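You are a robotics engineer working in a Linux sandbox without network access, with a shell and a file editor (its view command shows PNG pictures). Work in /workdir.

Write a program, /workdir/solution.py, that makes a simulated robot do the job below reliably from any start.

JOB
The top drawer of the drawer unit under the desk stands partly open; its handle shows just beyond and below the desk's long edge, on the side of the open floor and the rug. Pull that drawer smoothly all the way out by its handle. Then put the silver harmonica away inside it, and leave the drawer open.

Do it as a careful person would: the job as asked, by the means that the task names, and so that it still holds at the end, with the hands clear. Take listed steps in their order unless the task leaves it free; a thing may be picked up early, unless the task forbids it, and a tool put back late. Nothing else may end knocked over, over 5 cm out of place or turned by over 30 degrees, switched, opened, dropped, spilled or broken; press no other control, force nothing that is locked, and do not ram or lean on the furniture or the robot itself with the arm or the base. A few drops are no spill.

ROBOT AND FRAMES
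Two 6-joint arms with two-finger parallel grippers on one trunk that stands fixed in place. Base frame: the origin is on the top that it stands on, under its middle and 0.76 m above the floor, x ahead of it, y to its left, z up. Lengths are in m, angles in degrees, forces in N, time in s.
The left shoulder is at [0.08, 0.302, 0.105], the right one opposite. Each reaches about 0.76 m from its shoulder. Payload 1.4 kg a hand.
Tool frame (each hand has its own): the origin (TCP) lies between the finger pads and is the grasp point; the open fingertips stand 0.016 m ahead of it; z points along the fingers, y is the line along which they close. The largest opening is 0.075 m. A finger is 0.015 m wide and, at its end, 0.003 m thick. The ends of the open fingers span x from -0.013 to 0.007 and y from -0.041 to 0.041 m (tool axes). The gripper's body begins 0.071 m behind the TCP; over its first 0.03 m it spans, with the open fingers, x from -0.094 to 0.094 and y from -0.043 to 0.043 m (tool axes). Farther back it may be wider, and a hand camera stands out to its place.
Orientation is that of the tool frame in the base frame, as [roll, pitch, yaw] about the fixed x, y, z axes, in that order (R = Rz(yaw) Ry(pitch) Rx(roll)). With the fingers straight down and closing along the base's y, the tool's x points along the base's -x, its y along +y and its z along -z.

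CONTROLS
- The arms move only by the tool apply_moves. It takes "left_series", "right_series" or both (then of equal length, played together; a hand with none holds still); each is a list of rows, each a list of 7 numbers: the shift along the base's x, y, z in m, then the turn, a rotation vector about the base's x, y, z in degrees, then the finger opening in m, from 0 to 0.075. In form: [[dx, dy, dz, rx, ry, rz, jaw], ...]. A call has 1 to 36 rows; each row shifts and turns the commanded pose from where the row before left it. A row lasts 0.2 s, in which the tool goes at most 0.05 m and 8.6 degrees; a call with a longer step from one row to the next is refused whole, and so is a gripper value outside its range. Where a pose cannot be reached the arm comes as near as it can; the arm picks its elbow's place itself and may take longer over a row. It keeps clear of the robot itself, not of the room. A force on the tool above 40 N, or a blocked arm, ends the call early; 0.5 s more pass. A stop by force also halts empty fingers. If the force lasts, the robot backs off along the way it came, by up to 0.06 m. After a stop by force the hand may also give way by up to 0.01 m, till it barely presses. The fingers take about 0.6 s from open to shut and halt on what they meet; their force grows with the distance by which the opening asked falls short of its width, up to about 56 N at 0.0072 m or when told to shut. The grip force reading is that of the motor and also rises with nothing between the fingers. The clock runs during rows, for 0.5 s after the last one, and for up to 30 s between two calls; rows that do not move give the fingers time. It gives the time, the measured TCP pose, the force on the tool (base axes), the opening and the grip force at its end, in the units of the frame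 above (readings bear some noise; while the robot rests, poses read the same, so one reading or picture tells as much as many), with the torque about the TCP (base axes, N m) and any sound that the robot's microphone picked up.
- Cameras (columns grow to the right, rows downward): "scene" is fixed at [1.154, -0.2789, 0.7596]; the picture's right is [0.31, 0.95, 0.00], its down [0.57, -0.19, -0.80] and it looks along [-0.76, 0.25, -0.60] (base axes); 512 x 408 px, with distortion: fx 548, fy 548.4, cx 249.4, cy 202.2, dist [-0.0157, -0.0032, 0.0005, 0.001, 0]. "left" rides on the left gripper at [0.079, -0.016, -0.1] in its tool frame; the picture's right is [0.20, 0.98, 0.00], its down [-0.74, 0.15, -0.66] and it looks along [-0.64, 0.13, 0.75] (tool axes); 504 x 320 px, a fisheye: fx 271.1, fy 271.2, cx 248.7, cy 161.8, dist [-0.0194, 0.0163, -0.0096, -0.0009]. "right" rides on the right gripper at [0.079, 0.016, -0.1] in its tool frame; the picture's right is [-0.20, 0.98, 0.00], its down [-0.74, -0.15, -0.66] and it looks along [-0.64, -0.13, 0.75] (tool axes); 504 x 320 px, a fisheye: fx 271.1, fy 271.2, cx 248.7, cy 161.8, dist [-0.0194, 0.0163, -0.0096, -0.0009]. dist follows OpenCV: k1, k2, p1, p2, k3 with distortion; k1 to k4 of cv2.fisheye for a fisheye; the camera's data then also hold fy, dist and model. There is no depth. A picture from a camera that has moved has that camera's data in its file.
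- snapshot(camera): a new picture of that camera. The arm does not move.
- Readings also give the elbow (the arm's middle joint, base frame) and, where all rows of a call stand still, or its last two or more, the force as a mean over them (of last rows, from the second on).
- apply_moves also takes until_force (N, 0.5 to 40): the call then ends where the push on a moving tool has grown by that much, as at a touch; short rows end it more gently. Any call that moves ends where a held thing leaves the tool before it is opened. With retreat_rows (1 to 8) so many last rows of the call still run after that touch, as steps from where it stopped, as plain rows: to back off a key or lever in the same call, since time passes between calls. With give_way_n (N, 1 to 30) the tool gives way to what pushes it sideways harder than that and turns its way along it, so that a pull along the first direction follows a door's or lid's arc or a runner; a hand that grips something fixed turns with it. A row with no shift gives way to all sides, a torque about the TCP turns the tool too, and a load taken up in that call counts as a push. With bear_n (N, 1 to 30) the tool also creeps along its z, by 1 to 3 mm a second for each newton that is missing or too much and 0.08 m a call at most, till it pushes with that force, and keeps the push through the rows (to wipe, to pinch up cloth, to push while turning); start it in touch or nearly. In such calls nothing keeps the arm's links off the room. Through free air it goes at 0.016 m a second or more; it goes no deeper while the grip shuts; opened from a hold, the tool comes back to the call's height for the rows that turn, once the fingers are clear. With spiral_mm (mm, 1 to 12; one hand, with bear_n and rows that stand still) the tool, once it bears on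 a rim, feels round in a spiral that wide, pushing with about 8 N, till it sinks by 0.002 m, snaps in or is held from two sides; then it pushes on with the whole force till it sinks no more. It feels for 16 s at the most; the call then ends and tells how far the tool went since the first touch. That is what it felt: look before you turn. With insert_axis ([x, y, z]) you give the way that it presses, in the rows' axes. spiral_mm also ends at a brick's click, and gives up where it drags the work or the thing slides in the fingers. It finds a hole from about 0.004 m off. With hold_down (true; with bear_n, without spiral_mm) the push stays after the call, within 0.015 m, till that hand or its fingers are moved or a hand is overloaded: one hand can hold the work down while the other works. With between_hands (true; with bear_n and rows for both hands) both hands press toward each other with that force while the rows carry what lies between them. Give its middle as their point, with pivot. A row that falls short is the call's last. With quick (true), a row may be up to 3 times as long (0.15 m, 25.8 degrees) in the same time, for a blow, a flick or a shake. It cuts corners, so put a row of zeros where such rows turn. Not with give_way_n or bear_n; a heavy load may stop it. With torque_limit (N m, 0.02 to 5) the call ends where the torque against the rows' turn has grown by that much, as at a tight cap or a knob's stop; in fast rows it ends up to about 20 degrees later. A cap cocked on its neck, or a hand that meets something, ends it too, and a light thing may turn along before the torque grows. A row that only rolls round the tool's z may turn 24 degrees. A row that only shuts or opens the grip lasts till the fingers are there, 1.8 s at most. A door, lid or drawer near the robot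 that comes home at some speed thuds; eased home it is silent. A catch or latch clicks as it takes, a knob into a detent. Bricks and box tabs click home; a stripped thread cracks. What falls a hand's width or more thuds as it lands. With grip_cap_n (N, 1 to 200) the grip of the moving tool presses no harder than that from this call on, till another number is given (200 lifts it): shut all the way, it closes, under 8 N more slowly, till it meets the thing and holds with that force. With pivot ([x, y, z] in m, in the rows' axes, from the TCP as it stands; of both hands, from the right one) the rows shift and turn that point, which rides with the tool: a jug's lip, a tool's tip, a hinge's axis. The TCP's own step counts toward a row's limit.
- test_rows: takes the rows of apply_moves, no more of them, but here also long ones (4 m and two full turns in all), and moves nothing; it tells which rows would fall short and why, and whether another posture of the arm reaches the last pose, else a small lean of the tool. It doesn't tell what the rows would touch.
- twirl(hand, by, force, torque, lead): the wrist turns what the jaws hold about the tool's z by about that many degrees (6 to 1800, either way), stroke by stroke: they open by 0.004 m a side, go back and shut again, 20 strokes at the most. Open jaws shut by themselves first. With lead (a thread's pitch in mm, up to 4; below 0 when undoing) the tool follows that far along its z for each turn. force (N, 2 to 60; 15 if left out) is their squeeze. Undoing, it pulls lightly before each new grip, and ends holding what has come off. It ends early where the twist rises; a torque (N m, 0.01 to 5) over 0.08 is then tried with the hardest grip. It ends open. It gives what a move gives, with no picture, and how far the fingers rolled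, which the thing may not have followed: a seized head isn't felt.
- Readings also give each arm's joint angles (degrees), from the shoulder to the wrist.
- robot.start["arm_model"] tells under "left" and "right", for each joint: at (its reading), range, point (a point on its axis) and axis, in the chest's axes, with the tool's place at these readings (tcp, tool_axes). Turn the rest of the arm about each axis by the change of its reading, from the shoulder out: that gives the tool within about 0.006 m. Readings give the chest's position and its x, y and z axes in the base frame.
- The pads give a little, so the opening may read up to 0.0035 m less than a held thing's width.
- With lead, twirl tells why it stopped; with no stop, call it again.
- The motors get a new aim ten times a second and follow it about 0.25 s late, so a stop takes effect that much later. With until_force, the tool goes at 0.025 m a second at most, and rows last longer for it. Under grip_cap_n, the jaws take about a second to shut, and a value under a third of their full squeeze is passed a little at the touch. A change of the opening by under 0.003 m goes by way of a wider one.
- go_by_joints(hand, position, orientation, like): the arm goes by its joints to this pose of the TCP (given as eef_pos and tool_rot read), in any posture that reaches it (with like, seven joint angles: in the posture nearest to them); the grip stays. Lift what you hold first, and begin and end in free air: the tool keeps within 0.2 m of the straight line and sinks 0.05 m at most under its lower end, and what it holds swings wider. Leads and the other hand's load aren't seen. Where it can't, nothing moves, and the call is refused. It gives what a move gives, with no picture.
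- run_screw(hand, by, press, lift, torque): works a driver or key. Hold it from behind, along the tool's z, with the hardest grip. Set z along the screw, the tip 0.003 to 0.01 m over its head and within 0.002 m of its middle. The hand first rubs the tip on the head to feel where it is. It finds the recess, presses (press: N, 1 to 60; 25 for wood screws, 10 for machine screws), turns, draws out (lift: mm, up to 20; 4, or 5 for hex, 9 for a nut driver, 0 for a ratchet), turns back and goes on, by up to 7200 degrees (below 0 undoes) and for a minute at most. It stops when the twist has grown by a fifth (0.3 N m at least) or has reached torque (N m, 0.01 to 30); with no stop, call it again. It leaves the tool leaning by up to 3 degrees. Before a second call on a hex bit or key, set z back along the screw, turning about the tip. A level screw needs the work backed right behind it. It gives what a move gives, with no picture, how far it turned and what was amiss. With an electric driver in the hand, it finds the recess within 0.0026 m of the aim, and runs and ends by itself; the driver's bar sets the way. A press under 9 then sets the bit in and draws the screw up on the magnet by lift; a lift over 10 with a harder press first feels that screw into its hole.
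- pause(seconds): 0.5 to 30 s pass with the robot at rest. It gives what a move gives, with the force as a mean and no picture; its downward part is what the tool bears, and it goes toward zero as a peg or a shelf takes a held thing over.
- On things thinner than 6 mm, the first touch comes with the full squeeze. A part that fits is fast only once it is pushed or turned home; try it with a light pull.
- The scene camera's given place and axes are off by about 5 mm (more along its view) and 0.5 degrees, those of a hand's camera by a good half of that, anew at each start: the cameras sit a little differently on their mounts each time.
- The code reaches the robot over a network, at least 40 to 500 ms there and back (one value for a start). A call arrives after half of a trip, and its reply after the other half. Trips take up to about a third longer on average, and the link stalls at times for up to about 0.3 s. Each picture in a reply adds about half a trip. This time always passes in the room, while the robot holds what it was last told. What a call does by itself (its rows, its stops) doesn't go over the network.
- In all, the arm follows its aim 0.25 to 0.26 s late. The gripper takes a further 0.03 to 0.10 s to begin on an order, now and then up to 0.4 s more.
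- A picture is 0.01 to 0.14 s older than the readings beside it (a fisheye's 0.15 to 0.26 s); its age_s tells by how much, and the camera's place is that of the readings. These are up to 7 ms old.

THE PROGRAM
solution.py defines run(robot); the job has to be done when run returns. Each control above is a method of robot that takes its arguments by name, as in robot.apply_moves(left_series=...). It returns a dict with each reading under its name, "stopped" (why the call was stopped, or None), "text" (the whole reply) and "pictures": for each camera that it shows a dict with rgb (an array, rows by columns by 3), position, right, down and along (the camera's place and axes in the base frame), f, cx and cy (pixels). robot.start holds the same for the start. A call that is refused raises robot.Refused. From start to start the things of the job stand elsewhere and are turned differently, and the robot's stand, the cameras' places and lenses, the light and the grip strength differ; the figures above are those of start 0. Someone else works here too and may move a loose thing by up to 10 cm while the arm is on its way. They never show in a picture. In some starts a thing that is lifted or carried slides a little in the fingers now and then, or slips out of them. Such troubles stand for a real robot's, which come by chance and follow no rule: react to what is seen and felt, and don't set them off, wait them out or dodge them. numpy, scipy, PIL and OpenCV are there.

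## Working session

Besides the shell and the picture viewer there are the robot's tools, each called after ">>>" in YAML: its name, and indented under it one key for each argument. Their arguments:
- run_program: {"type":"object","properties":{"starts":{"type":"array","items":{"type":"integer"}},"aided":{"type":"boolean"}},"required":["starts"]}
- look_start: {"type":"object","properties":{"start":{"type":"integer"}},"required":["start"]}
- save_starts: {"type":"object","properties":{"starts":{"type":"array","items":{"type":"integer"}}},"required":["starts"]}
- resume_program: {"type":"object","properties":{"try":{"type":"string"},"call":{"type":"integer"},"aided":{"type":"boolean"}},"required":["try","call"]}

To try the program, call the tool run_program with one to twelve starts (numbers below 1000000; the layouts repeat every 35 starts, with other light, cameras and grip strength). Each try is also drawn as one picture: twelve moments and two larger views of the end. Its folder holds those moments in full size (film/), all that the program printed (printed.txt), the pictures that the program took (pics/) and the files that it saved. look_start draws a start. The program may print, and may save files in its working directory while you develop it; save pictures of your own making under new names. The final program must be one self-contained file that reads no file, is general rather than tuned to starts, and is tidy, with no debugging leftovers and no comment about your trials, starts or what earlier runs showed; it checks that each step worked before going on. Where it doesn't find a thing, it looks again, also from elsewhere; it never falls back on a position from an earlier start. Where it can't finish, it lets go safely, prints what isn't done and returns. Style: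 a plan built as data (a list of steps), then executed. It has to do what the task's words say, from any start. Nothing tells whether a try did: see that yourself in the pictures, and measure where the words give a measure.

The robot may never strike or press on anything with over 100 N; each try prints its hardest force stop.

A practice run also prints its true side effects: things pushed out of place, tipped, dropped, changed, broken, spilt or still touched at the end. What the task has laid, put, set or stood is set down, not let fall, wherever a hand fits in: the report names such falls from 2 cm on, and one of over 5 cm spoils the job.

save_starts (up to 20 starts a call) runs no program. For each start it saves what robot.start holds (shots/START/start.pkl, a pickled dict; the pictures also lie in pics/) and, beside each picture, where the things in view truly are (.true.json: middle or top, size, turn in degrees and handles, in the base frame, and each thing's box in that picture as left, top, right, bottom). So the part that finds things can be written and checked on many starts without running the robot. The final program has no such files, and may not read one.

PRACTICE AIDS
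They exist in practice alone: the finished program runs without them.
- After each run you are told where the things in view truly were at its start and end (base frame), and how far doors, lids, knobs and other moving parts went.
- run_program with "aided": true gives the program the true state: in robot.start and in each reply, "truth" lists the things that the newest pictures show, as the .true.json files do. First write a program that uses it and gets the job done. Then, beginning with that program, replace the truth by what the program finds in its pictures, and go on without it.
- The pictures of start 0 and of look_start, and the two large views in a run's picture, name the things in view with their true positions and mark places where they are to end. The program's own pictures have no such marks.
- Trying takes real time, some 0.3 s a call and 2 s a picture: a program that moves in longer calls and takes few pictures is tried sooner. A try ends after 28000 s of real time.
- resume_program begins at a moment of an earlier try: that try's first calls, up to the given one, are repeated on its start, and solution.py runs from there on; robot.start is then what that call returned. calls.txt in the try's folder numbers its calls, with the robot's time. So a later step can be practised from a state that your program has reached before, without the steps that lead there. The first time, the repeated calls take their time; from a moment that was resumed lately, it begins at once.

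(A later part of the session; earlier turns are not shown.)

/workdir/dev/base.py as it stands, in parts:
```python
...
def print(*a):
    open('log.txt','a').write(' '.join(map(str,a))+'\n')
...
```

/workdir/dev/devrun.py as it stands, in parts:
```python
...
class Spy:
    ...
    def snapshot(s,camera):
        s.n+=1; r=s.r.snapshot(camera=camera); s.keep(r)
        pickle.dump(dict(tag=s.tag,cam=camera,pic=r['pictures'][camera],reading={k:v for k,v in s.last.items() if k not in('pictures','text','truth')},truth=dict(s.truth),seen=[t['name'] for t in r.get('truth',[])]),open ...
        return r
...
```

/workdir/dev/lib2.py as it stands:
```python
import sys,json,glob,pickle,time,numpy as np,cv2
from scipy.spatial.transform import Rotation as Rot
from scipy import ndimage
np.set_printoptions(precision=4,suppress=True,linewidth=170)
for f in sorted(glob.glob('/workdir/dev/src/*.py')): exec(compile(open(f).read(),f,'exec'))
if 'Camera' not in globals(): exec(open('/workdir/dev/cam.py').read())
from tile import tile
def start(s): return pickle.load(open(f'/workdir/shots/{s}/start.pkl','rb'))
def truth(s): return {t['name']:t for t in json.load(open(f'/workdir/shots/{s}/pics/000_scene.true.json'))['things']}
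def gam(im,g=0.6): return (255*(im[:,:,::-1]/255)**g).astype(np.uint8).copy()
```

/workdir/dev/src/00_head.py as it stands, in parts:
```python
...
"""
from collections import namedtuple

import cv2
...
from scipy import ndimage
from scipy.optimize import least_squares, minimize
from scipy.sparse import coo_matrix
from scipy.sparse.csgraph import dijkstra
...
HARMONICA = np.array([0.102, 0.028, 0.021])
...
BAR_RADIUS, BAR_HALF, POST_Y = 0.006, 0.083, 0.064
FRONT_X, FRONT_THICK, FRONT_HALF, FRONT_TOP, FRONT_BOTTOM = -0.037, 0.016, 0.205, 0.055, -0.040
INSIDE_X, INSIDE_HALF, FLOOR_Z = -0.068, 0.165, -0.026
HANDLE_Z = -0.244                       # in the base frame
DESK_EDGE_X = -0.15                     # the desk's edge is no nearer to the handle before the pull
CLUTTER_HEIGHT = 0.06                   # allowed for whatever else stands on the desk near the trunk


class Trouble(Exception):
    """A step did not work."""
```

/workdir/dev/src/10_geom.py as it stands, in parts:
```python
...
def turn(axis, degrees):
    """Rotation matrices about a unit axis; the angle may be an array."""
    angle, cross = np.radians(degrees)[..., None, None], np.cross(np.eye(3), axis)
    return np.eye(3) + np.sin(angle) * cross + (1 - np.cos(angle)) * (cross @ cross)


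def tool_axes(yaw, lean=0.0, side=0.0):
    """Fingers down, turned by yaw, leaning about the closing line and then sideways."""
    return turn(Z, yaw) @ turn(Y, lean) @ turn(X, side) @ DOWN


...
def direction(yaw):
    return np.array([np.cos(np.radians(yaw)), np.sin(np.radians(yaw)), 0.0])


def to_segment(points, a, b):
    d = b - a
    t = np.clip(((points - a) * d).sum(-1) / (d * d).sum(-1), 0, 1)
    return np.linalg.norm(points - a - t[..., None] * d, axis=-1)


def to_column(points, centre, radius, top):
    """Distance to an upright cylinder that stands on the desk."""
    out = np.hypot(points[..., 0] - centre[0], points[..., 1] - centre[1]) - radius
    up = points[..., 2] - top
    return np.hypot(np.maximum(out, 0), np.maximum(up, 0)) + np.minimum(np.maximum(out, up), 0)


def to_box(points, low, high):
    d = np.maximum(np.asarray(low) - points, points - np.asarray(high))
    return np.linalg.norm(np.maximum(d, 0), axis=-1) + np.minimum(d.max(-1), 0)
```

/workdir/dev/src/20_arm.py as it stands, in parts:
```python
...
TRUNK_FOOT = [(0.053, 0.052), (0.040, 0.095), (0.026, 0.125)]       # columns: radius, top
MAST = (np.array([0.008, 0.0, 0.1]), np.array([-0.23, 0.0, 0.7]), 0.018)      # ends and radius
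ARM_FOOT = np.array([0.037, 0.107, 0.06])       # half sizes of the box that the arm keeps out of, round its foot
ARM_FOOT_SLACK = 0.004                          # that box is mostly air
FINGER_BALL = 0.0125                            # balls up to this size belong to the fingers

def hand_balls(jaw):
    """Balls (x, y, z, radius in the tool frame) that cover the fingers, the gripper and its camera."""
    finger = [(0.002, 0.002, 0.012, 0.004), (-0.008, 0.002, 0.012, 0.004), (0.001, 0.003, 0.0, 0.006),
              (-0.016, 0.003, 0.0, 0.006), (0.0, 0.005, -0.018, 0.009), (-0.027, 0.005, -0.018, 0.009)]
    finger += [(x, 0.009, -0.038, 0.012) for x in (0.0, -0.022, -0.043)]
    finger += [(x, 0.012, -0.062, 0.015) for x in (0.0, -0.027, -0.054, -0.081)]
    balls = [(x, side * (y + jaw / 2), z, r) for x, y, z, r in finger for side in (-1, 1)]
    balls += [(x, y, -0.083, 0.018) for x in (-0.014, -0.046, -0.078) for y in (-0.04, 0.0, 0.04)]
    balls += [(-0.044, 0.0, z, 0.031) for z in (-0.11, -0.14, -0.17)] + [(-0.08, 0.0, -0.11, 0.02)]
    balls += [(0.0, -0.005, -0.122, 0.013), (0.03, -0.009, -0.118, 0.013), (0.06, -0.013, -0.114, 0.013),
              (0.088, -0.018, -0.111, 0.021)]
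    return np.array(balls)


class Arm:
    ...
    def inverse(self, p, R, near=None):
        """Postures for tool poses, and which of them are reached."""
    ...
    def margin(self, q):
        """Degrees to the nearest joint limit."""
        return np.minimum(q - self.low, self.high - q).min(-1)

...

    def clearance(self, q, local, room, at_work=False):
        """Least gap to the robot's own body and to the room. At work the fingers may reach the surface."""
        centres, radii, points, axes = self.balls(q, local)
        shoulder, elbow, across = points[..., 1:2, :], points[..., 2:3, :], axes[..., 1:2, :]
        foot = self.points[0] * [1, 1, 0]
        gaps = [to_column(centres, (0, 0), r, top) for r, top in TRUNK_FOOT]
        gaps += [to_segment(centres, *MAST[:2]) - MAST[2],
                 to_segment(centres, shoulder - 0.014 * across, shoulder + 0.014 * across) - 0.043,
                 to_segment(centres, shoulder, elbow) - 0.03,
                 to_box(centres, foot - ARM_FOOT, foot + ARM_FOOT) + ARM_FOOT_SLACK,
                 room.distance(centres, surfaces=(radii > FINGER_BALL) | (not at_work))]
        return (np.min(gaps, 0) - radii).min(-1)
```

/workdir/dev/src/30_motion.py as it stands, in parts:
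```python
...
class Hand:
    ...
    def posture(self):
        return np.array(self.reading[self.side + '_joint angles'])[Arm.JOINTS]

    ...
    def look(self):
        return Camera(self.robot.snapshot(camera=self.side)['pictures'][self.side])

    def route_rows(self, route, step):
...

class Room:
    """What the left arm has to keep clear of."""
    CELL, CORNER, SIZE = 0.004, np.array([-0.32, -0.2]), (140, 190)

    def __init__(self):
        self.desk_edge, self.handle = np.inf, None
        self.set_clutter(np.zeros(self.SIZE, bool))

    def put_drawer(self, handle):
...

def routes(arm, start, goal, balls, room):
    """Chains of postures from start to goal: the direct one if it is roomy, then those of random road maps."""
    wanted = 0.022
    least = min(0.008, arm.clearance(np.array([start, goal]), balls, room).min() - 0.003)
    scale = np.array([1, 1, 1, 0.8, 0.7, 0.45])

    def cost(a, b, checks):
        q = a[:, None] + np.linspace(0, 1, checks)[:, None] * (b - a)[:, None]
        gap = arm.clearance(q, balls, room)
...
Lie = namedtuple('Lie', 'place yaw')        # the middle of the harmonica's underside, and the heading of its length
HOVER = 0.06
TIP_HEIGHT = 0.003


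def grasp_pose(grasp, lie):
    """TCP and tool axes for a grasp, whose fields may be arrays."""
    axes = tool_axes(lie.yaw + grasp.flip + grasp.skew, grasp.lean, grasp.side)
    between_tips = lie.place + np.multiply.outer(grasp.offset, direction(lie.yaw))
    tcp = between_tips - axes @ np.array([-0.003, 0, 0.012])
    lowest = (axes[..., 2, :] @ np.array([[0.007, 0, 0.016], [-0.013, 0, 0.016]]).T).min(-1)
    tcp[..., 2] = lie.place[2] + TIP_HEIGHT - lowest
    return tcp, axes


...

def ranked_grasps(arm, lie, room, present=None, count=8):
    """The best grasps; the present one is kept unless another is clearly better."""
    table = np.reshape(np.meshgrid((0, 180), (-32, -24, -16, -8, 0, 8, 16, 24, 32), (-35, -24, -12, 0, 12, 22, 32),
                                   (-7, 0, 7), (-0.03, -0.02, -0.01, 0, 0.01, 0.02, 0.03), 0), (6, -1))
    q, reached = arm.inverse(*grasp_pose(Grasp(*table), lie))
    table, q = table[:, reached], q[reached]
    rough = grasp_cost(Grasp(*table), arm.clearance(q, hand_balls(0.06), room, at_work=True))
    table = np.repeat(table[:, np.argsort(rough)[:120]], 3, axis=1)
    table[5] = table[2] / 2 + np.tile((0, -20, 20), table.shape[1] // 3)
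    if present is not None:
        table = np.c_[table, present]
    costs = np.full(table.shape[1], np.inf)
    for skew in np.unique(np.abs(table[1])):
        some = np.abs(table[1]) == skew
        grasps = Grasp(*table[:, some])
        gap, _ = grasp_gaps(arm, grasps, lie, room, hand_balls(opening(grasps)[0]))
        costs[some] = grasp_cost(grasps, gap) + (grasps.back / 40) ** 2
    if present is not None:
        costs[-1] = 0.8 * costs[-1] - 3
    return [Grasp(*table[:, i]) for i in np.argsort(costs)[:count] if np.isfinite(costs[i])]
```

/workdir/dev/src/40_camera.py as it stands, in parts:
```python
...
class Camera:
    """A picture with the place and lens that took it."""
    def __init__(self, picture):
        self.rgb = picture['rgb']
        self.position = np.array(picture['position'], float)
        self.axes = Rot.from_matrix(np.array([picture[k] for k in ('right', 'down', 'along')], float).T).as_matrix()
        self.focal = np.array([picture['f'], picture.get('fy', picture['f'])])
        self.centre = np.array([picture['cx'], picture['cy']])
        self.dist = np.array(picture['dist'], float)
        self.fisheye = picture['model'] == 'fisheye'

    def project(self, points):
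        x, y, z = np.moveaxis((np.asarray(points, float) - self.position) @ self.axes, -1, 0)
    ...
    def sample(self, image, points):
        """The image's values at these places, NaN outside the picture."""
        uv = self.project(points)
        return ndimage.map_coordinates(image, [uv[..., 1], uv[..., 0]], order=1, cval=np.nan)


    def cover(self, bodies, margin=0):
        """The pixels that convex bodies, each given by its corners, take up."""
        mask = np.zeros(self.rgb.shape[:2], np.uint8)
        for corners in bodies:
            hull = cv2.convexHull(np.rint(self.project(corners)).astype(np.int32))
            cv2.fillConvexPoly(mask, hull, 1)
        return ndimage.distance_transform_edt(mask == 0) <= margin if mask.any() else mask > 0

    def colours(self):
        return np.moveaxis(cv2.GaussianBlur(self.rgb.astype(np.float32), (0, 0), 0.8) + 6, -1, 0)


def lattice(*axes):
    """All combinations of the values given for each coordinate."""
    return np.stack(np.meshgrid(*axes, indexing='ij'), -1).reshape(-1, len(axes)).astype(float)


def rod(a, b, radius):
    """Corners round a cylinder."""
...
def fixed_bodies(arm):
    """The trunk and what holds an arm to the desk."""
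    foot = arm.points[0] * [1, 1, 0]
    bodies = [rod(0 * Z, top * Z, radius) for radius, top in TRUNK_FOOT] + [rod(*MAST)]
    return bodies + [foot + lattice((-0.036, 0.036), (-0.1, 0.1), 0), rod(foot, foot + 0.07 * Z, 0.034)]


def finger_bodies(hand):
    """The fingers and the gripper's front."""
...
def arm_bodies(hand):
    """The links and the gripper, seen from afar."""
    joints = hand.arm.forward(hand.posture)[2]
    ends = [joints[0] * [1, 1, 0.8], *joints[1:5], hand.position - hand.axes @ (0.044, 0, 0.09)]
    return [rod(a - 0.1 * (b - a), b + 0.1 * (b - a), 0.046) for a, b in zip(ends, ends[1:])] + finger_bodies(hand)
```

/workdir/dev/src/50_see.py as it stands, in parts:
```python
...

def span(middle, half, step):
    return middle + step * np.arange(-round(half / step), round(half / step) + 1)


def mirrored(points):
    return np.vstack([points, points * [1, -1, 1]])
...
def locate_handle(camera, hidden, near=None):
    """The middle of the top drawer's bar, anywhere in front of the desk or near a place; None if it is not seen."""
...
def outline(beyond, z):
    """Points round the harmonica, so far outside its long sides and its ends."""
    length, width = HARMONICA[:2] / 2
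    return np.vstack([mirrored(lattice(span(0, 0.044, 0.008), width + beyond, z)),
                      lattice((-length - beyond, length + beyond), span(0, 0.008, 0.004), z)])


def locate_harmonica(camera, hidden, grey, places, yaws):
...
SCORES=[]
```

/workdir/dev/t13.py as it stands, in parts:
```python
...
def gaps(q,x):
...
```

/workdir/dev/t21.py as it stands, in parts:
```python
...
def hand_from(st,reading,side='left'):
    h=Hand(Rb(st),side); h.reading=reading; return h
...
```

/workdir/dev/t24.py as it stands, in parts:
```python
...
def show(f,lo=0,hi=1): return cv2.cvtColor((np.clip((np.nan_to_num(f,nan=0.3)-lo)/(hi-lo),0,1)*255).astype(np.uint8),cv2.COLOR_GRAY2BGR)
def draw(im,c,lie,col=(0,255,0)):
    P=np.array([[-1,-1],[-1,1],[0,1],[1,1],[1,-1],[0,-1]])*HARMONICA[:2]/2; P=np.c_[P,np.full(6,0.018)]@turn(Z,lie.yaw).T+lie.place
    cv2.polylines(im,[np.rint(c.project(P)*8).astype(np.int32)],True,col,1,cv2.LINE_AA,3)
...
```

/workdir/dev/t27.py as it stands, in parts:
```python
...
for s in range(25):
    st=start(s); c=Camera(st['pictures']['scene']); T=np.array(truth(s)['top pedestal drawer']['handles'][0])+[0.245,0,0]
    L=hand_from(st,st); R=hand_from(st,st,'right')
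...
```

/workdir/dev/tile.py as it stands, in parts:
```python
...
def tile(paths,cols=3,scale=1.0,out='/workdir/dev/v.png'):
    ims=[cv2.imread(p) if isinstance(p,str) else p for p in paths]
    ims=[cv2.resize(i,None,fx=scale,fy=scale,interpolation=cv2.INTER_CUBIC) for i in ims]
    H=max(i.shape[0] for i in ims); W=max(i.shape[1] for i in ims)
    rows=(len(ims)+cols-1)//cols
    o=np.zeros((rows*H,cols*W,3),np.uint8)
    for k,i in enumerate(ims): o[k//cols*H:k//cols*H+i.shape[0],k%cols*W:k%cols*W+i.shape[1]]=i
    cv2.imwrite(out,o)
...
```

```bash
cd /workdir/dev; cp -r src src_v1; python3 - <<'E'
import re
def sub(f,a,b,n=1):
    s=open(f).read(); assert a in s,(f,a); open(f,'w').write(s.replace(a,b,n))
sub('src/00_head.py','from scipy.optimize import least_squares, minimize\n','')
sub('src/00_head.py','from collections import namedtuple\n','import copy\nfrom collections import namedtuple\n')
sub('src/00_head.py',"""DESK_EDGE_X = -0.15                     # the desk's edge is no nearer to the handle before the pull
CLUTTER_HEIGHT = 0.06                   # allowed for whatever else stands on the desk near the trunk
""","""DESK_EDGE_X = -0.15                     # the desk's edge is no nearer to the handle before the pull
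DESK_CLUTTER, DRAWER_CLUTTER = 0.065, 0.025     # heights allowed for whatever else lies there
""")
s=open('src/20_arm.py').read()
i=s.index('    def clearance(')
s=s[:i]+'''    def gaps(self, q, local, room, at_work=False):
        """Each ball's gap to the robot's own body and to the room. At work the fingers may reach the surface.

        Gaps that are only roughly known, as those of the hand where it truly is, count less sharply."""
        centres, radii, points, axes = self.balls(q, local)
        shoulder, elbow, across = points[..., 1:2, :], points[..., 2:3, :], axes[..., 1:2, :]
        foot = self.points[0] * [1, 1, 0]
        known = [to_trunk(centres), to_segment(centres, shoulder, elbow) - 0.03,
                 to_segment(centres, shoulder - 0.014 * across, shoulder + 0.014 * across) - 0.043,
                 to_box(centres, foot - ARM_FOOT, foot + ARM_FOOT) + ARM_FOOT_SLACK,
                 room.to_furniture(centres + 0.045 * at_work * (radii <= FINGER_BALL)[:, None] * Z)]
        share = np.r_[np.minimum(1 + local[:, 2] / 0.3, 1), np.full(len(radii) - len(local), 0.3)]
        truly = centres + share[:, None] * room.misreading
        rough = [to_trunk(truly)] + [clutter.distance(truly) for clutter in room.clutter.values()]
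        return np.minimum(np.min(known, 0) - radii, 0.012 + (np.min(rough, 0) - radii) / 2)

    def clearance(self, q, local, room, at_work=False):
        return self.gaps(q, local, room, at_work).min(-1)
'''
s=s.replace('''def hand_balls(jaw):''','''def to_trunk(points):
    foot = [to_column(points, radius, top) for radius, top in TRUNK_FOOT]
    return np.min(foot + [to_segment(points, *MAST[:2]) - MAST[2]], 0)


def hand_balls(jaw):''')
open('src/20_arm.py','w').write(s)
sub('src/10_geom.py','''def to_column(points, centre, radius, top):
    """Distance to an upright cylinder that stands on the desk."""
    out = np.hypot(points[..., 0] - centre[0], points[..., 1] - centre[1]) - radius
''','''def to_column(points, radius, top):
    """Distance to an upright cylinder that stands on the base's origin."""
    out = np.hypot(points[..., 0], points[..., 1]) - radius
''')
s=open('src/30_motion.py').read()
i=s.index('class Room:'); j=s.index('def routes(')
s=s[:i]+'''class Clutter:
    """Things of no known shape that lie in a level rectangle, from a mask over a camera's picture."""
    CELL = 0.004

    def __init__(self, camera, mask, low, high, height):
        self.corner, self.top = np.array(low[:2]), low[2] + height
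        xs, ys = np.arange(low[0], high[0], self.CELL), np.arange(low[1], high[1], self.CELL)
        taken = camera.sample(mask.astype(float), lattice(xs, ys, low[2])).reshape(len(xs), -1) > 0.5
        taken = ndimage.binary_opening(taken, np.ones((2, 2)))
        self.free = ndimage.distance_transform_edt(~taken) if taken.any() else np.full(taken.shape, np.inf)

    def distance(self, points):
        at = (points[..., :2] - self.corner) / self.CELL
        cell = np.clip(np.rint(at).astype(int), 0, np.array(self.free.shape) - 1)
        across = np.hypot(self.free[cell[..., 0], cell[..., 1]], np.linalg.norm(at - cell, axis=-1))
        return np.hypot(across * self.CELL, np.maximum(points[..., 2] - self.top, 0))


class Room:
    """What the left arm has to keep clear of."""

    def __init__(self):
        self.desk_edge, self.handle, self.clutter = np.inf, None, {}
        self.misreading = np.zeros(3)       # from where the fingertips are read to where they are

    def put_drawer(self, handle):
        self.desk_edge, self.handle = min(self.desk_edge, handle[0] + DESK_EDGE_X), np.array(handle)

    def to_furniture(self, points):
        desk = to_box(points, (-2, -2, -0.05), (self.desk_edge, 2, 0.0))
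        if self.handle is None:
            return desk
        outside = to_box(points - self.handle, (-1, -FRONT_HALF, -1), (0, FRONT_HALF, FRONT_TOP))
        inside = to_box(points - self.handle, (-2, -INSIDE_HALF, FLOOR_Z), (INSIDE_X, INSIDE_HALF, 1))
        return np.minimum(desk, np.maximum(outside, -inside))


'''+s[j:]
s=s.replace('''def ranked_grasps(arm, lie, room, present=None, count=8):
    """The best grasps; the present one is kept unless another is clearly better."""''','''def ranked_grasps(arm, lie, room, present=None, bonus=0.0):
    """The best grasps; the present one is kept unless another is better by more than its bonus."""''')
s=s.replace("costs[-1] = 0.8 * costs[-1] - 3","costs[-1] -= bonus").replace("np.argsort(costs)[:count]","np.argsort(costs)[:8]")
s=s.replace('''    between_tips = lie.place + np.multiply.outer(grasp.offset, direction(lie.yaw))
''','''    between_tips = lie.place + np.expand_dims(grasp.offset, -1) * direction(lie.yaw)
''').replace("tcp[..., 2] = lie.place[2] + TIP_HEIGHT - lowest","tcp[..., 2] = lie.place[..., 2] + TIP_HEIGHT - lowest")
s=s.replace('"""TCP and tool axes for a grasp, whose fields may be arrays."""','"""TCP and tool axes for a grasp; the fields of either argument may be arrays."""')
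s+='''

def loaded_balls(grasp, jaw):
    """The hand's balls and those of the harmonica in it."""
    tcp, axes = grasp_pose(grasp, Lie(np.zeros(3), 0.0))
    along = lattice(span(0, 0.044, 0.022), 0, HARMONICA[2] / 2)
    return np.vstack([hand_balls(jaw), np.c_[(along - tcp) @ axes, np.full(len(along), 0.012)]])


def best_spot(arm, grasp, room, posture, level):
    """The roomiest lie in the drawer that the hand reaches straight down from a level."""
    table = lattice(span(-0.24, 0.105, 0.015), span(0, 0.12, 0.015), FLOOR_Z, np.arange(0, 360, 15))
    table[:, :3] += room.handle
    balls, q = loaded_balls(grasp, RELEASE_JAW), None
    cost = 30 * np.linalg.norm(table[:, :2] - room.handle[:2] - (-0.24, 0), axis=1) ** 2
    for share in (0, 0.15, 0.3, 0.5, 0.75, 1):
        tcp, axes = grasp_pose(grasp, Lie(table[:, :3], table[:, 3]))
        q, reached = arm.inverse(tcp + share * (level - tcp[:, 2:]) * Z, axes, q)
        crowding = (np.maximum(0.04 - arm.gaps(q, balls, room, at_work=True), 0) / 0.015) ** 2
        cost += np.where(reached & (q[:, 2] > 30), crowding.sum(1) + (np.maximum(20 - arm.margin(q), 0) / 8) ** 2, np.inf)
        best = np.argsort(cost + np.abs(q[:, 5] - posture[5]) / 45)[:500]
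        table, q, cost = table[best], q[best], cost[best]
    if not np.isfinite(cost[0]):
        raise Trouble('no place in the drawer is in reach')
    return Lie(table[0, :3], table[0, 3])
'''
s=s.replace("TIP_HEIGHT = 0.003\n","TIP_HEIGHT = 0.003\nRELEASE_JAW = 0.048\n")
open('src/30_motion.py','w').write(s)
sub('src/10_geom.py','''    return np.array([np.cos(np.radians(yaw)), np.sin(np.radians(yaw)), 0.0])
''','''    return turn(Z, yaw)[..., 0]


def span(middle, half, step):
    return middle + step * np.arange(-round(half / step), round(half / step) + 1)


def lattice(*axes):
    """All combinations of the values given for each coordinate."""
    return np.stack(np.meshgrid(*axes, indexing='ij'), -1).reshape(-1, len(axes)).astype(float)
''')
sub('src/40_camera.py','''def lattice(*axes):
    """All combinations of the values given for each coordinate."""
    return np.stack(np.meshgrid(*axes, indexing='ij'), -1).reshape(-1, len(axes)).astype(float)


''','')
sub('src/40_camera.py','cval=np.nan)\n\n\n','cval=np.nan)\n\n')
sub('src/50_see.py','''def span(middle, half, step):
    return middle + step * np.arange(-round(half / step), round(half / step) + 1)


''','')
E
cat > t28.py <<'E'
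from t21 import *
from t24 import show,draw
def unlike_floor(camera, hidden, floor):
    """1 for what stands out from the drawer's even floor; broad shadows do not."""
    middle = floor.mean(0)
    size = int(0.055 * camera.focal[0] / np.linalg.norm(middle - camera.position)) * 2 + 1
    colour = [np.nanmedian(camera.sample(np.where(hidden, np.nan, plane), floor)) for plane in camera.colours()]
    off_floor = hidden | ~camera.cover([floor])
    even = cv2.medianBlur(np.where(off_floor[..., None], np.nan_to_num(colour), camera.rgb).astype(np.uint8), min(size, 151))
    ratio = np.log(camera.colours() / (np.moveaxis(even, -1, 0) + 6.0))
    tint = np.log(camera.colours() / np.reshape(colour, (3, 1, 1)))
    return np.clip(np.maximum(np.abs(ratio).max(0) - 0.08, 2 * np.ptp(tint, axis=0) - 0.16) / 0.3, 0, 1)
ims=[]
for s,f in ((9,'010_start9/s073_left'),(9,'010_start9/s075_left'),(9,'010_start9/s078_scene'),(8,'010_start8/s042_scene'),(3,'010_start3/s040_scene'),(9,'010_start9/s038_scene')):
    d=pickle.load(open(f'../runs/{f}.pkl','rb')); c=Camera(d['pic']); h=hand_from(start(s),d['reading']); H=d['truth']['harmonica']
    T=np.array(d['truth']['top pedestal drawer']['handles'][0])
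    hid=c.cover(finger_bodies(h),3) if 'left' in f else c.cover(arm_bodies(h))
    if 'scene' in f:
        hs=locate_handle(c,hid,T); print(hs-T,SCORES[-1][:2]); c.position+=T-hs
    floor=T+lattice(span(-0.29,0.19,0.01),span(0,0.15,0.01),FLOOR_Z)
    g=unlike_floor(c,hid,floor); near=np.array(H['centre'])
    places=T+lattice(span(-0.29,0.19,0.008),span(0,0.15,0.008),FLOOR_Z)
    lie,sc=locate_harmonica(c,hid,g,places,np.arange(0,180,15))
    print(f,np.round(1000*(lie.place-near))[:2],round((lie.yaw-H['yaw']+90)%180-90),round(sc,2),np.array(SCORES[-1][1]))
    im=gam(c.rgb,0.8); draw(im,c,lie); ims+=[im[-320:,60:440],show(np.where(hid,np.nan,g))[-320:,60:440]]
tile(ims,4,1.0)
E
ls ../runs/010_start9/*scene*; python3 t28.py
```

```text
../runs/010_start9/s001_scene.pkl
../runs/010_start9/s038_scene.pkl
../runs/010_start9/s050_scene.pkl
../runs/010_start9/s078_scene.pkl
010_start9/s073_left [ -27. -117.] -58 1.24 [ 0.7   0.21 -0.12 -0.03  0.56 -0.08]
010_start9/s075_left [ -22. -123.] -67 1.19 [ 0.66  0.18 -0.09 -0.03  0.54 -0.07]
[ 0.0024 -0.0024  0.    ] (np.float64(1.693445558296075), np.float64(1.1918221196619905))
010_start9/s078_scene [ 0. -2.] 3 1.87 [ 0.95  0.28 -0.02 -0.03  0.8  -0.11]
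[-0.0012  0.0072  0.    ] (np.float64(1.8329503074922173), np.float64(1.296584824440526))
010_start8/s042_scene [ 383. -129.] 85 1.34 [ 0.79  0.2  -0.12 -0.03  0.56 -0.06]
[0.0024 0.0024 0.    ] (np.float64(1.6650189943259257), np.float64(1.1575161504745481))
010_start3/s040_scene [336.  73.] -9 1.3 [ 0.82  0.17 -0.08 -0.04  0.54 -0.11]
[ 0.0024 -0.0024  0.    ] (np.float64(1.685826771550189), np.float64(1.1857446937467537))
010_start9/s038_scene [262. -42.] -1 1.46 [ 0.89  0.19 -0.06 -0.03  0.59 -0.12]
```

View /workdir/dev/v.png

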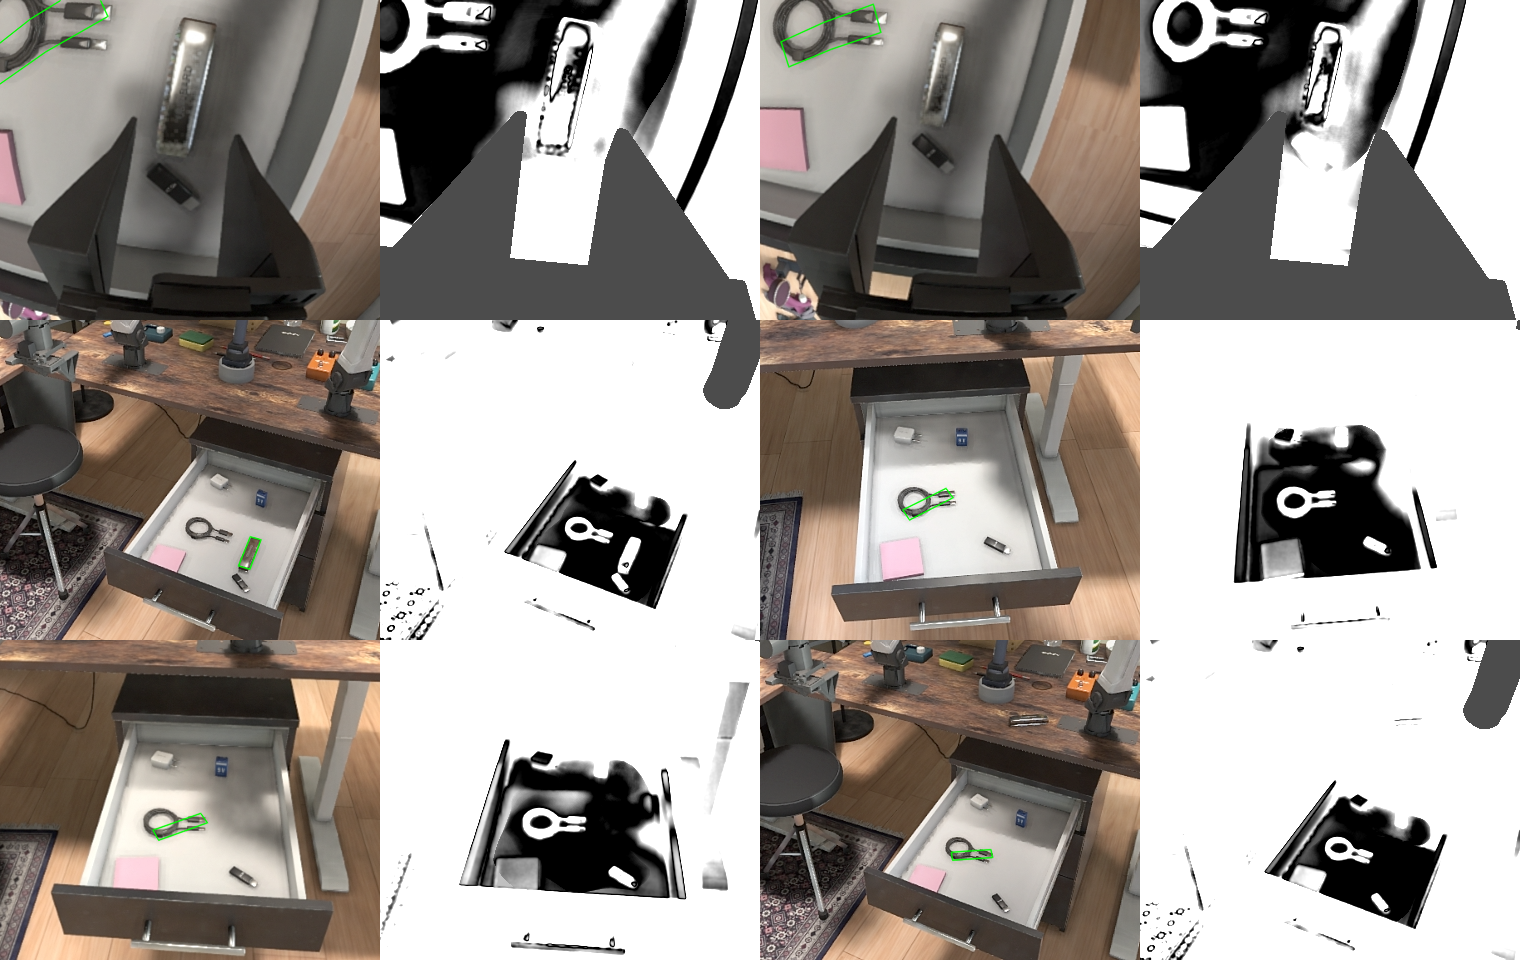

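```bash
cd /workdir/dev; cat > t28.py <<'E'
from t21 import *
from t24 import show,draw
def sharp(camera, hidden, place):
    """1 for what lies on the drawer's even floor round a place: things have sharp edges, shadows have soft ones."""
    pixel = np.linalg.norm(place - camera.position) / camera.focal[0]
    fine = max(0.001 / pixel, 0.6)
    colours = np.log(camera.rgb.astype(np.float32) + 12)
    detail = np.abs(cv2.GaussianBlur(colours, (0, 0), fine) - cv2.GaussianBlur(colours, (0, 0), 2 * fine)).max(-1)
    detail = np.clip((detail - 0.015) / 0.025, 0, 1) * ~hidden
    disc = cv2.getStructuringElement(cv2.MORPH_ELLIPSE, (int(0.012 / pixel) * 2 + 1,) * 2)
    return ndimage.minimum_filter(cv2.morphologyEx(detail, cv2.MORPH_CLOSE, disc), int(2 * fine) * 2 + 1)
ims=[]
for s,f in ((9,'010_start9/s073_left'),(9,'010_start9/s075_left'),(9,'010_start9/s078_scene'),(8,'010_start8/s042_scene'),(3,'010_start3/s040_scene'),(9,'010_start9/s038_scene')):
    d=pickle.load(open(f'../runs/{f}.pkl','rb')); c=Camera(d['pic']); h=hand_from(start(s),d['reading']); H=d['truth']['harmonica']
    T=np.array(d['truth']['top pedestal drawer']['handles'][0])
    hid=c.cover(finger_bodies(h),3) if 'left' in f else c.cover(arm_bodies(h))
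    if 'scene' in f:
        hs=locate_handle(c,hid,T); c.position+=T-hs
    near=np.array(H['centre'])
    g=sharp(c,hid,T+[-0.25,0,FLOOR_Z])
    places=T+lattice(span(-0.29,0.19,0.008),span(0,0.15,0.008),FLOOR_Z)
    if 'left' in f: places=places[np.abs(places-near).max(1)<0.045]
    lie,sc=locate_harmonica(c,hid,g,places,np.arange(0,180,15))
    print(f,np.round(1000*(lie.place-near))[:2],round((lie.yaw-H['yaw']+90)%180-90),round(sc,2),np.array(SCORES[-1][1]))
    im=gam(c.rgb,0.8); draw(im,c,lie); ims+=[im[-320:,60:440],show(np.where(hid,np.nan,g))[-320:,60:440]]
tile(ims,4,1.0)
E
python3 t28.py
```

```text
010_start9/s073_left [-1. -8.] -2 1.54 [ 1.    0.3  -0.21 -0.11  0.63 -0.07]
010_start9/s075_left [ 1. -7.] -1 1.64 [ 1.    0.3  -0.11 -0.07  0.59 -0.07]
010_start9/s078_scene [-1. -2.] 3 1.82 [ 1.    0.3  -0.1  -0.06  0.79 -0.11]
010_start8/s042_scene [ 380. -120.] 83 1.43 [ 0.95  0.25 -0.15 -0.06  0.51 -0.07]
010_start3/s040_scene [121. 149.] 50 1.57 [ 0.99  0.3  -0.02  0.    0.33 -0.03]
010_start9/s038_scene [261. -43.] -4 1.36 [ 1.    0.22 -0.22 -0.1   0.59 -0.12]
```

View /workdir/dev/v.png

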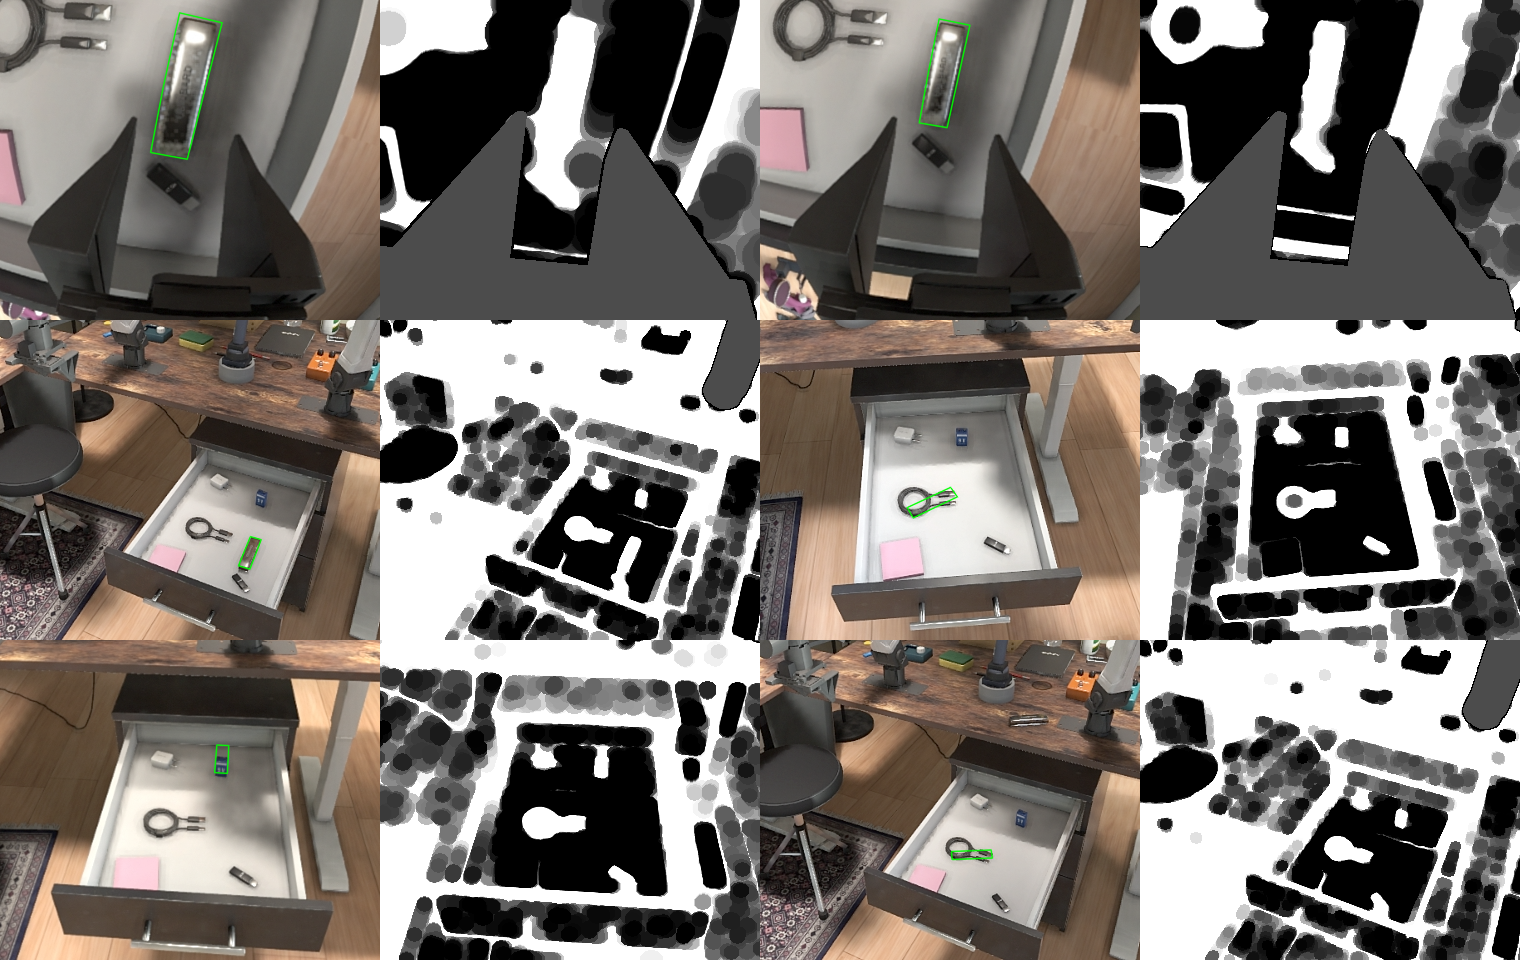

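```bash
cd /workdir/dev; cat > src/50_see.py <<'E'


# ---------------------------------------------------------------- finding things

# Evidence for a thing: a feature image is read at groups of points that ride with the thing, and
# each group's mean counts with a weight. A point may have twins, whose readings `join` makes one.
Cue = namedtuple('Cue', 'feature points weight join', defaults=[None])


def evidence(camera, cues, poses, least_seen):
    """The weighted evidence for poses (x, y, z, yaw). A group counts in full once that share of it is in view."""
    turned = np.swapaxes(turn(Z, poses[:, 3]), 1, 2)
    total = np.zeros(len(poses))
    for cue in cues:
        values = camera.sample(cue.feature, poses[:, None, :3] + cue.points.reshape(-1, 3) @ turned)
        if cue.join:
            values = cue.join(*np.split(values, 2, axis=1))
        seen = np.maximum(np.isfinite(values).sum(1), least_seen * values.shape[1])
        total += cue.weight * np.nansum(values, 1) / seen
    return total


def best_pose(score, poses, steps):
    """The best of a coarse set of poses, refined in x, y and yaw, and its score."""
    values = np.concatenate([score(part) for part in np.array_split(poses, 1 + len(poses) // 2000)])
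    poses = poses[np.argsort(-values)[:10]]
    around = lattice((-1, 0, 1), (-1, 0, 1), 0, (-1, 0, 1)) * (steps[0], steps[1], 0, steps[2])
    for scale in (0.6, 0.6, 0.3, 0.3, 0.15, 0.15):
        trials = poses[:, None] + scale * around
        values = score(trials.reshape(-1, 4)).reshape(len(poses), -1)
        poses = trials[np.arange(len(poses)), values.argmax(1)]
    return poses[values.max(1).argmax()], values.max()


def mirrored(points):
    return np.vstack([points, points * [1, -1, 1]])


def silvery(camera):
    """1 for bare metal and the drawer's pale inside, 0 for the wooden floor and dark things."""
    red, _, blue = camera.colours()
    floor = np.percentile((blue / red)[red > np.median(red)], 12)
    return np.clip((blue - 1.12 * floor * red) / (1 - floor) / np.percentile(red, 75) / 0.6, 0, 1)


def locate_handle(camera, near=None):
    """The middle of the top drawer's bar, anywhere in front of the desk or near a place; None if it is not seen."""
    silver = camera.visible(silvery(camera))
    along, ends, post = span(0, 0.075, 0.006), (0.072, 0.076, 0.08), (-0.022, -0.018, -0.014)
    cues = [Cue(silver, lattice((-0.003, 0, 0.003), along, 0), 1.0),
            Cue(silver, lattice((0.012, 0.018), along, 0), -0.5),
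            Cue(silver, lattice((-0.019, -0.013), span(0, 0.048, 0.006), 0), -0.7),
            Cue(silver, mirrored(lattice(0, ends, 0)), 0.2),
            Cue(silver, mirrored(lattice((-0.002, 0.002), (0.087, 0.092, 0.1), 0)), -0.3),
            Cue(silver, mirrored(lattice(post, span(POST_Y, 0.002, 0.002), 0)), 0.2),
            Cue(silver, mirrored(lattice(post, (POST_Y - 0.01, POST_Y + 0.01), 0)), -0.2),
            Cue(silver, lattice((-0.13, -0.1, -0.075), span(0, 0.14, 0.035), 0.04), 0.6),
            Cue(silver, lattice(FRONT_X, span(0, 0.18, 0.03), (0.025, 0.04)), -0.6)]
    if near is None:
        poses = lattice(span(0.45, 0.25, 0.006), span(0.17, 0.3, 0.015), HANDLE_Z, 0)
    else:
        poses = lattice(span(near[0], 0.036, 0.003), span(near[1], 0.036, 0.006), HANDLE_Z, (-5, 0, 5))
    pose, score = best_pose(lambda trials: evidence(camera, cues, trials, 0.3), poses, (0.004, 0.008, 3))
    return pose[:3] if score > 0.9 else None


def tints(camera, surface):
    """How much redder and how much yellower each pixel is than a surface, given by points on it."""
    red, green, blue = np.log(camera.colours())
    on_surface = [camera.sample(camera.visible(tint), surface) for tint in (red - green, green - blue)]
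    usual = [np.nanmedian(values) if np.isfinite(values).any() else 0.0 for values in on_surface]
    return red - green - usual[0], green - blue - usual[1]


def greyish(camera, desk):
    """1 for what is grey or olive on the reddish wood of the desk."""
    redder, yellower = tints(camera, desk)
    grey = np.clip((0.7 * np.minimum(yellower, 0.02) - redder - 0.03) / 0.07, 0, 1)
    return grey * ~ndimage.binary_dilation(0.7 * yellower - redder > 0.42, iterations=3)


def sharp(camera, floor):
    """1 for what lies on the drawer's even floor: things have sharp edges, shadows have soft ones."""
    pixel = np.linalg.norm(floor.mean(0) - camera.position) / camera.focal[0]
    fine = max(0.001 / pixel, 0.6)
    colours = np.log(camera.rgb.astype(np.float32) + 12)
    detail = np.abs(cv2.GaussianBlur(colours, (0, 0), fine) - cv2.GaussianBlur(colours, (0, 0), 2 * fine)).max(-1)
    detail = np.clip((detail - 0.015) / 0.025, 0, 1) * ~camera.hidden
    disc = cv2.getStructuringElement(cv2.MORPH_ELLIPSE, (int(0.012 / pixel) * 2 + 1,) * 2)
    return ndimage.minimum_filter(cv2.morphologyEx(detail, cv2.MORPH_CLOSE, disc), int(2 * fine) * 2 + 1)


def changed(camera, earlier):
    """1 for what differs from an earlier picture of the same fixed camera."""
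    ratio = np.log(camera.colours() / earlier.colours())
    ratio -= np.median(ratio, axis=(1, 2), keepdims=True)
    return ndimage.grey_closing(np.clip((np.abs(ratio).max(0) - 0.08) / 0.15, 0, 1), 3)


def outline(beyond, z):
    """Points round the harmonica, so far outside its long sides and its ends."""
    length, width = HARMONICA[:2] / 2
    return np.vstack([mirrored(lattice(span(0, 0.044, 0.008), width + beyond, z)),
                      lattice((-length - beyond, length + beyond), span(0, 0.008, 0.004), z)])


def contrast(a, b):
    return np.tanh(np.abs(a - b) / 0.5)


def locate_harmonica(camera, unlike, places):
    """The harmonica's best fit near the given places, and its score. `unlike` marks what is not the bare surface."""
    top = HARMONICA[2] - 0.003
    unlike, light = camera.visible(unlike), camera.visible(np.log(camera.colours().mean(0)))
    cues = [Cue(unlike, lattice(span(0, 0.045, 0.009), (-0.009, 0, 0.009), top), 1.0),
            Cue(unlike, lattice(span(0, 0.045, 0.015), (-0.009, 0.009), 0.003), 0.3),
            Cue(unlike, np.stack([outline(0.006, top), outline(0.006, 0)]), -0.8, np.fmin),
            Cue(unlike, np.stack([outline(0.015, top), outline(0.015, 0)]), -0.5, np.fmin),
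            Cue(light, np.stack([outline(-0.003, top), outline(0.003, top)]), 1.0, contrast),
            Cue(light, np.stack([outline(0.011, 0), outline(0.017, 0)]), -0.5, contrast)]
    yaws = np.arange(0, 180, 12)
    poses = np.c_[np.repeat(places, len(yaws), 0), np.tile(yaws, len(places))]
    pose, score = best_pose(lambda trials: evidence(camera, cues, trials, 0.8), poses, (0.005, 0.005, 8))
    return Lie(pose[:3], pose[3]), score


def harmonica_body(lie):
    return lie.place + (lattice((-0.5, 0.5), (-0.5, 0.5), (0, 1)) * HARMONICA) @ turn(Z, lie.yaw).T


def aligned(camera, grey, arm):
    """The scene camera with its pointing error taken out at the robot's own fixed parts."""
    parts = camera.cover(fixed_bodies(arm))
    near = camera.cover([lattice((-0.06, 0.13), (-0.08, 0.28), (0, 0.05))])
    pattern = np.where(parts, 1.0, -1.0 * ndimage.binary_dilation(parts, iterations=4)) * near
    fit = cv2.matchTemplate(np.pad(grey - 0.5, 14).astype(np.float32), pattern.astype(np.float32), cv2.TM_CCORR)
    camera = copy.copy(camera)
    camera.centre = camera.centre + cv2.minMaxLoc(fit)[3] - 14
    return camera
E
python3 - <<'E'
def sub(f,a,b,n=1):
    s=open(f).read(); assert a in s,(f,a); open(f,'w').write(s.replace(a,b,n))
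sub('src/40_camera.py','''        self.fisheye = picture['model'] == 'fisheye'
''','''        self.fisheye = picture['model'] == 'fisheye'
        self.hidden = np.zeros(self.rgb.shape[:2], bool)
''')
sub('src/40_camera.py','''    def colours(self):''','''    def without(self, bodies, margin=0):
        """The same picture with what these bodies hide left out of account."""
        camera = copy.copy(self)
        camera.hidden = self.hidden | self.cover(bodies, margin)
        return camera

    def visible(self, image):
        return np.where(self.hidden, np.nan, image)

    def colours(self):''')
sub('src/30_motion.py','''        return Camera(self.robot.snapshot(camera=self.side)['pictures'][self.side])
''','''        return Camera(self.robot.snapshot(camera=self.side)['pictures'][self.side]).without(finger_bodies(self), 3)
''')
E
cat > t29.py <<'E'
from t21 import *
st=start(0); L=hand_from(st,st); A=L.arm; room=Room(); room.put_drawer([0.328,0.22,-0.244])
for p,ax in (((0.25,0.5,0.13),tool_axes(50.)),((0.25,0.5,0.13),tool_axes(50.,-15)),((0.25,0.5,0.13),tool_axes(50.,15)),((0.42,0.17,0.06),tool_axes(90.)),((0.42,0.17,0.03),tool_axes(90.)),((0.42,0.0,0.0),tool_axes(90.)),((0.48,0.07,0.0),tool_axes(90.)),
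  ((0.14,0.15,0.12),tool_axes(-62.)),((0.14,0.15,0.12),tool_axes(-150.)),((0.02,0.15,0.12),tool_axes(-105.)),((0.02,0.15,0.12),tool_axes(165.)),((-0.08,0.22,0.13),tool_axes(-150.)),((-0.08,0.22,0.13),tool_axes(120.))):
    q,ok=A.inverse(np.array(p),ax); print(p,q.round(),ok,A.clearance(q,hand_balls(0.06),room).round(3),A.margin(q).round())
print(A.low,A.high)
E
python3 t29.py
```

```text
(0.25, 0.5, 0.13) [-47.  10.  92.  77.  90.   3.] True 0.093 11.0
(0.25, 0.5, 0.13) [-46.  -3. 106.  62.  91.   3.] True 0.101 26.0
(0.25, 0.5, 0.13) [-47.  24.  78.  92.  89.   3.] False 0.071 -4.0
(0.42, 0.17, 0.06) [ 13.  23.  92.  65.  90. 103.] True 0.186 15.0
(0.42, 0.17, 0.03) [ 13.  24.  97.  59.  90. 103.] True 0.186 15.0
(0.42, 0.0, 0.0) [ 35.  42.  76.  62.  90. 125.] False 0.167 -7.0
(0.48, 0.07, 0.0) [ 24.  47.  68.  66.  90. 114.] True 0.186 4.0
(0.14, 0.15, 0.12) [ 62. -13. 117.  76.  90.  -0.] True 0.039 12.0
(0.14, 0.15, 0.12) [ 76. -21. 123.  78.  90. -74.] True 0.055 10.0
(0.02, 0.15, 0.12) [105. -16. 119.  77.  90.  -0.] True 0.009 11.0
(0.02, 0.15, 0.12) [121. -25. 125.  80.  90. -74.] True 0.034 8.0
(-0.08, 0.22, 0.13) [150. -15. 116.  78.  90.   0.] True 0.037 10.0
(-0.08, 0.22, 0.13) [165. -23. 122.  81.  90. -75.] True 0.059 7.0
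[-148.  -88.    2.  -88.    2. -118.] [173. 118. 175.  88. 178. 118.]
```

```bash
cd /workdir/dev; cat > t29.py <<'E'
from t21 import *
for s in range(25):
    st=start(s); L=hand_from(st,st); R=hand_from(st,st,'right')
    print(s,L.posture.round().astype(int),st['left_tool_rot'],'|',R.posture.round().astype(int),st['right_tool_rot'])
E
python3 t29.py
```

```text
0 [-7  5 87 88 90 -6] [-179.7, 0.0, -179.7] | [ 0 25 73 82 90  0] [179.7, 0.1, 179.7]
1 [-7 -6 98 88 90 -7] [-179.8, 0.0, -179.7] | [ 0 25 73 82 90  0] [179.7, 0.4, 179.8]
2 [ 1 -5 97 88 90  2] [-179.6, 0.0, -179.8] | [ 0 25 73 82 90  0] [179.8, 0.4, 179.7]
3 [-19  -2 108  74  90 -19] [179.9, -0.1, -179.6] | [51 30 67 82 90 50] [179.5, 0.0, -179.8]
4 [-21   2  90  87  90 -21] [179.9, 0.5, -179.7] | [ 0 25 73 82 90  0] [179.6, 0.3, 179.9]
5 [-6  8 85 88 90 -6] [-179.8, 0.2, -179.8] | [ 0 25 73 82 90  0] [179.7, 0.0, 179.7]
6 [ 2 -4 97 88 90  2] [-179.6, -0.1, -179.9] | [ 0 25 73 82 90  0] [179.7, 0.0, 180.0]
7 [-11  10  83  88  90 -10] [-179.7, 0.3, -179.7] | [ 0 25 73 82 90  0] [179.7, 0.3, 179.7]
8 [-11  -3 107  76  90 -10] [-179.8, 0.0, -179.8] | [51 30 67 78 90 51] [176.6, 2.5, 179.3]
9 [ 5  0 93 87 90  5] [-179.7, 0.2, 179.8] | [ 0 25 73 82 90  0] [179.7, 0.2, 179.8]
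10 [ 3 -3 95 88 90  3] [-179.8, -0.1, 179.7] | [ 0 25 73 82 90  1] [179.7, 0.2, 179.6]
11 [-19   5  88  87  90 -18] [-179.8, 0.3, -179.7] | [ 0 25 73 82 90  0] [179.8, 0.0, 179.8]
12 [-9 11 94 75 90 -8] [-179.8, 0.2, -179.6] | [50 30 67 82 90 50] [179.6, -0.1, -179.8]
13 [ 3 -3 96 88 90  3] [-179.7, -0.4, 179.7] | [ 0 25 73 82 90  1] [179.8, 0.0, 179.5]
14 [-18   2  90  87  90 -18] [179.9, 0.4, -179.7] | [ 0 25 73 82 90  1] [179.7, 0.1, 179.6]
15 [-12  -3  96  87  90 -12] [-179.8, 0.0, -179.7] | [ 0 25 73 82 90  1] [179.7, -0.2, 179.6]
16 [ 5 -1 94 87 90  4] [-179.7, -0.1, 179.8] | [ 0 25 73 83 90  0] [179.8, -0.6, 179.7]
17 [  9   3 100  77  90   8] [-179.7, 0.1, 179.8] | [45 20 83 78 90 45] [179.7, -0.1, -179.5]
18 [-15  -1  94  87  90 -15] [-179.8, 0.0, -179.6] | [ 0 25 73 82 90  0] [179.7, 0.0, 179.7]
19 [-7 25 75 80 90 -7] [-179.8, 0.3, -179.7] | [44 17 86 77 90 44] [179.6, -0.1, -179.5]
20 [-18  -4  96  88  90 -18] [-179.7, 0.0, -179.7] | [ 0 25 73 82 90  0] [179.8, 0.3, 179.7]
21 [-9 23 78 79 90 -9] [-179.7, 0.2, -179.7] | [50 29 70 82 90 50] [179.8, 0.0, -179.8]
22 [-9  4 88 88 90 -8] [-179.9, 0.0, -179.7] | [ 0 25 73 82 90  0] [179.7, 0.5, 179.7]
23 [  3  -3 109  74  90   3] [-179.7, 0.0, 179.6] | [51 32 65 83 90 51] [179.5, 0.0, -179.8]
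24 [-6  2 90 88 90 -6] [-179.7, -0.3, -179.6] | [ 0 25 73 82 90  0] [179.7, 0.2, 179.8]
```

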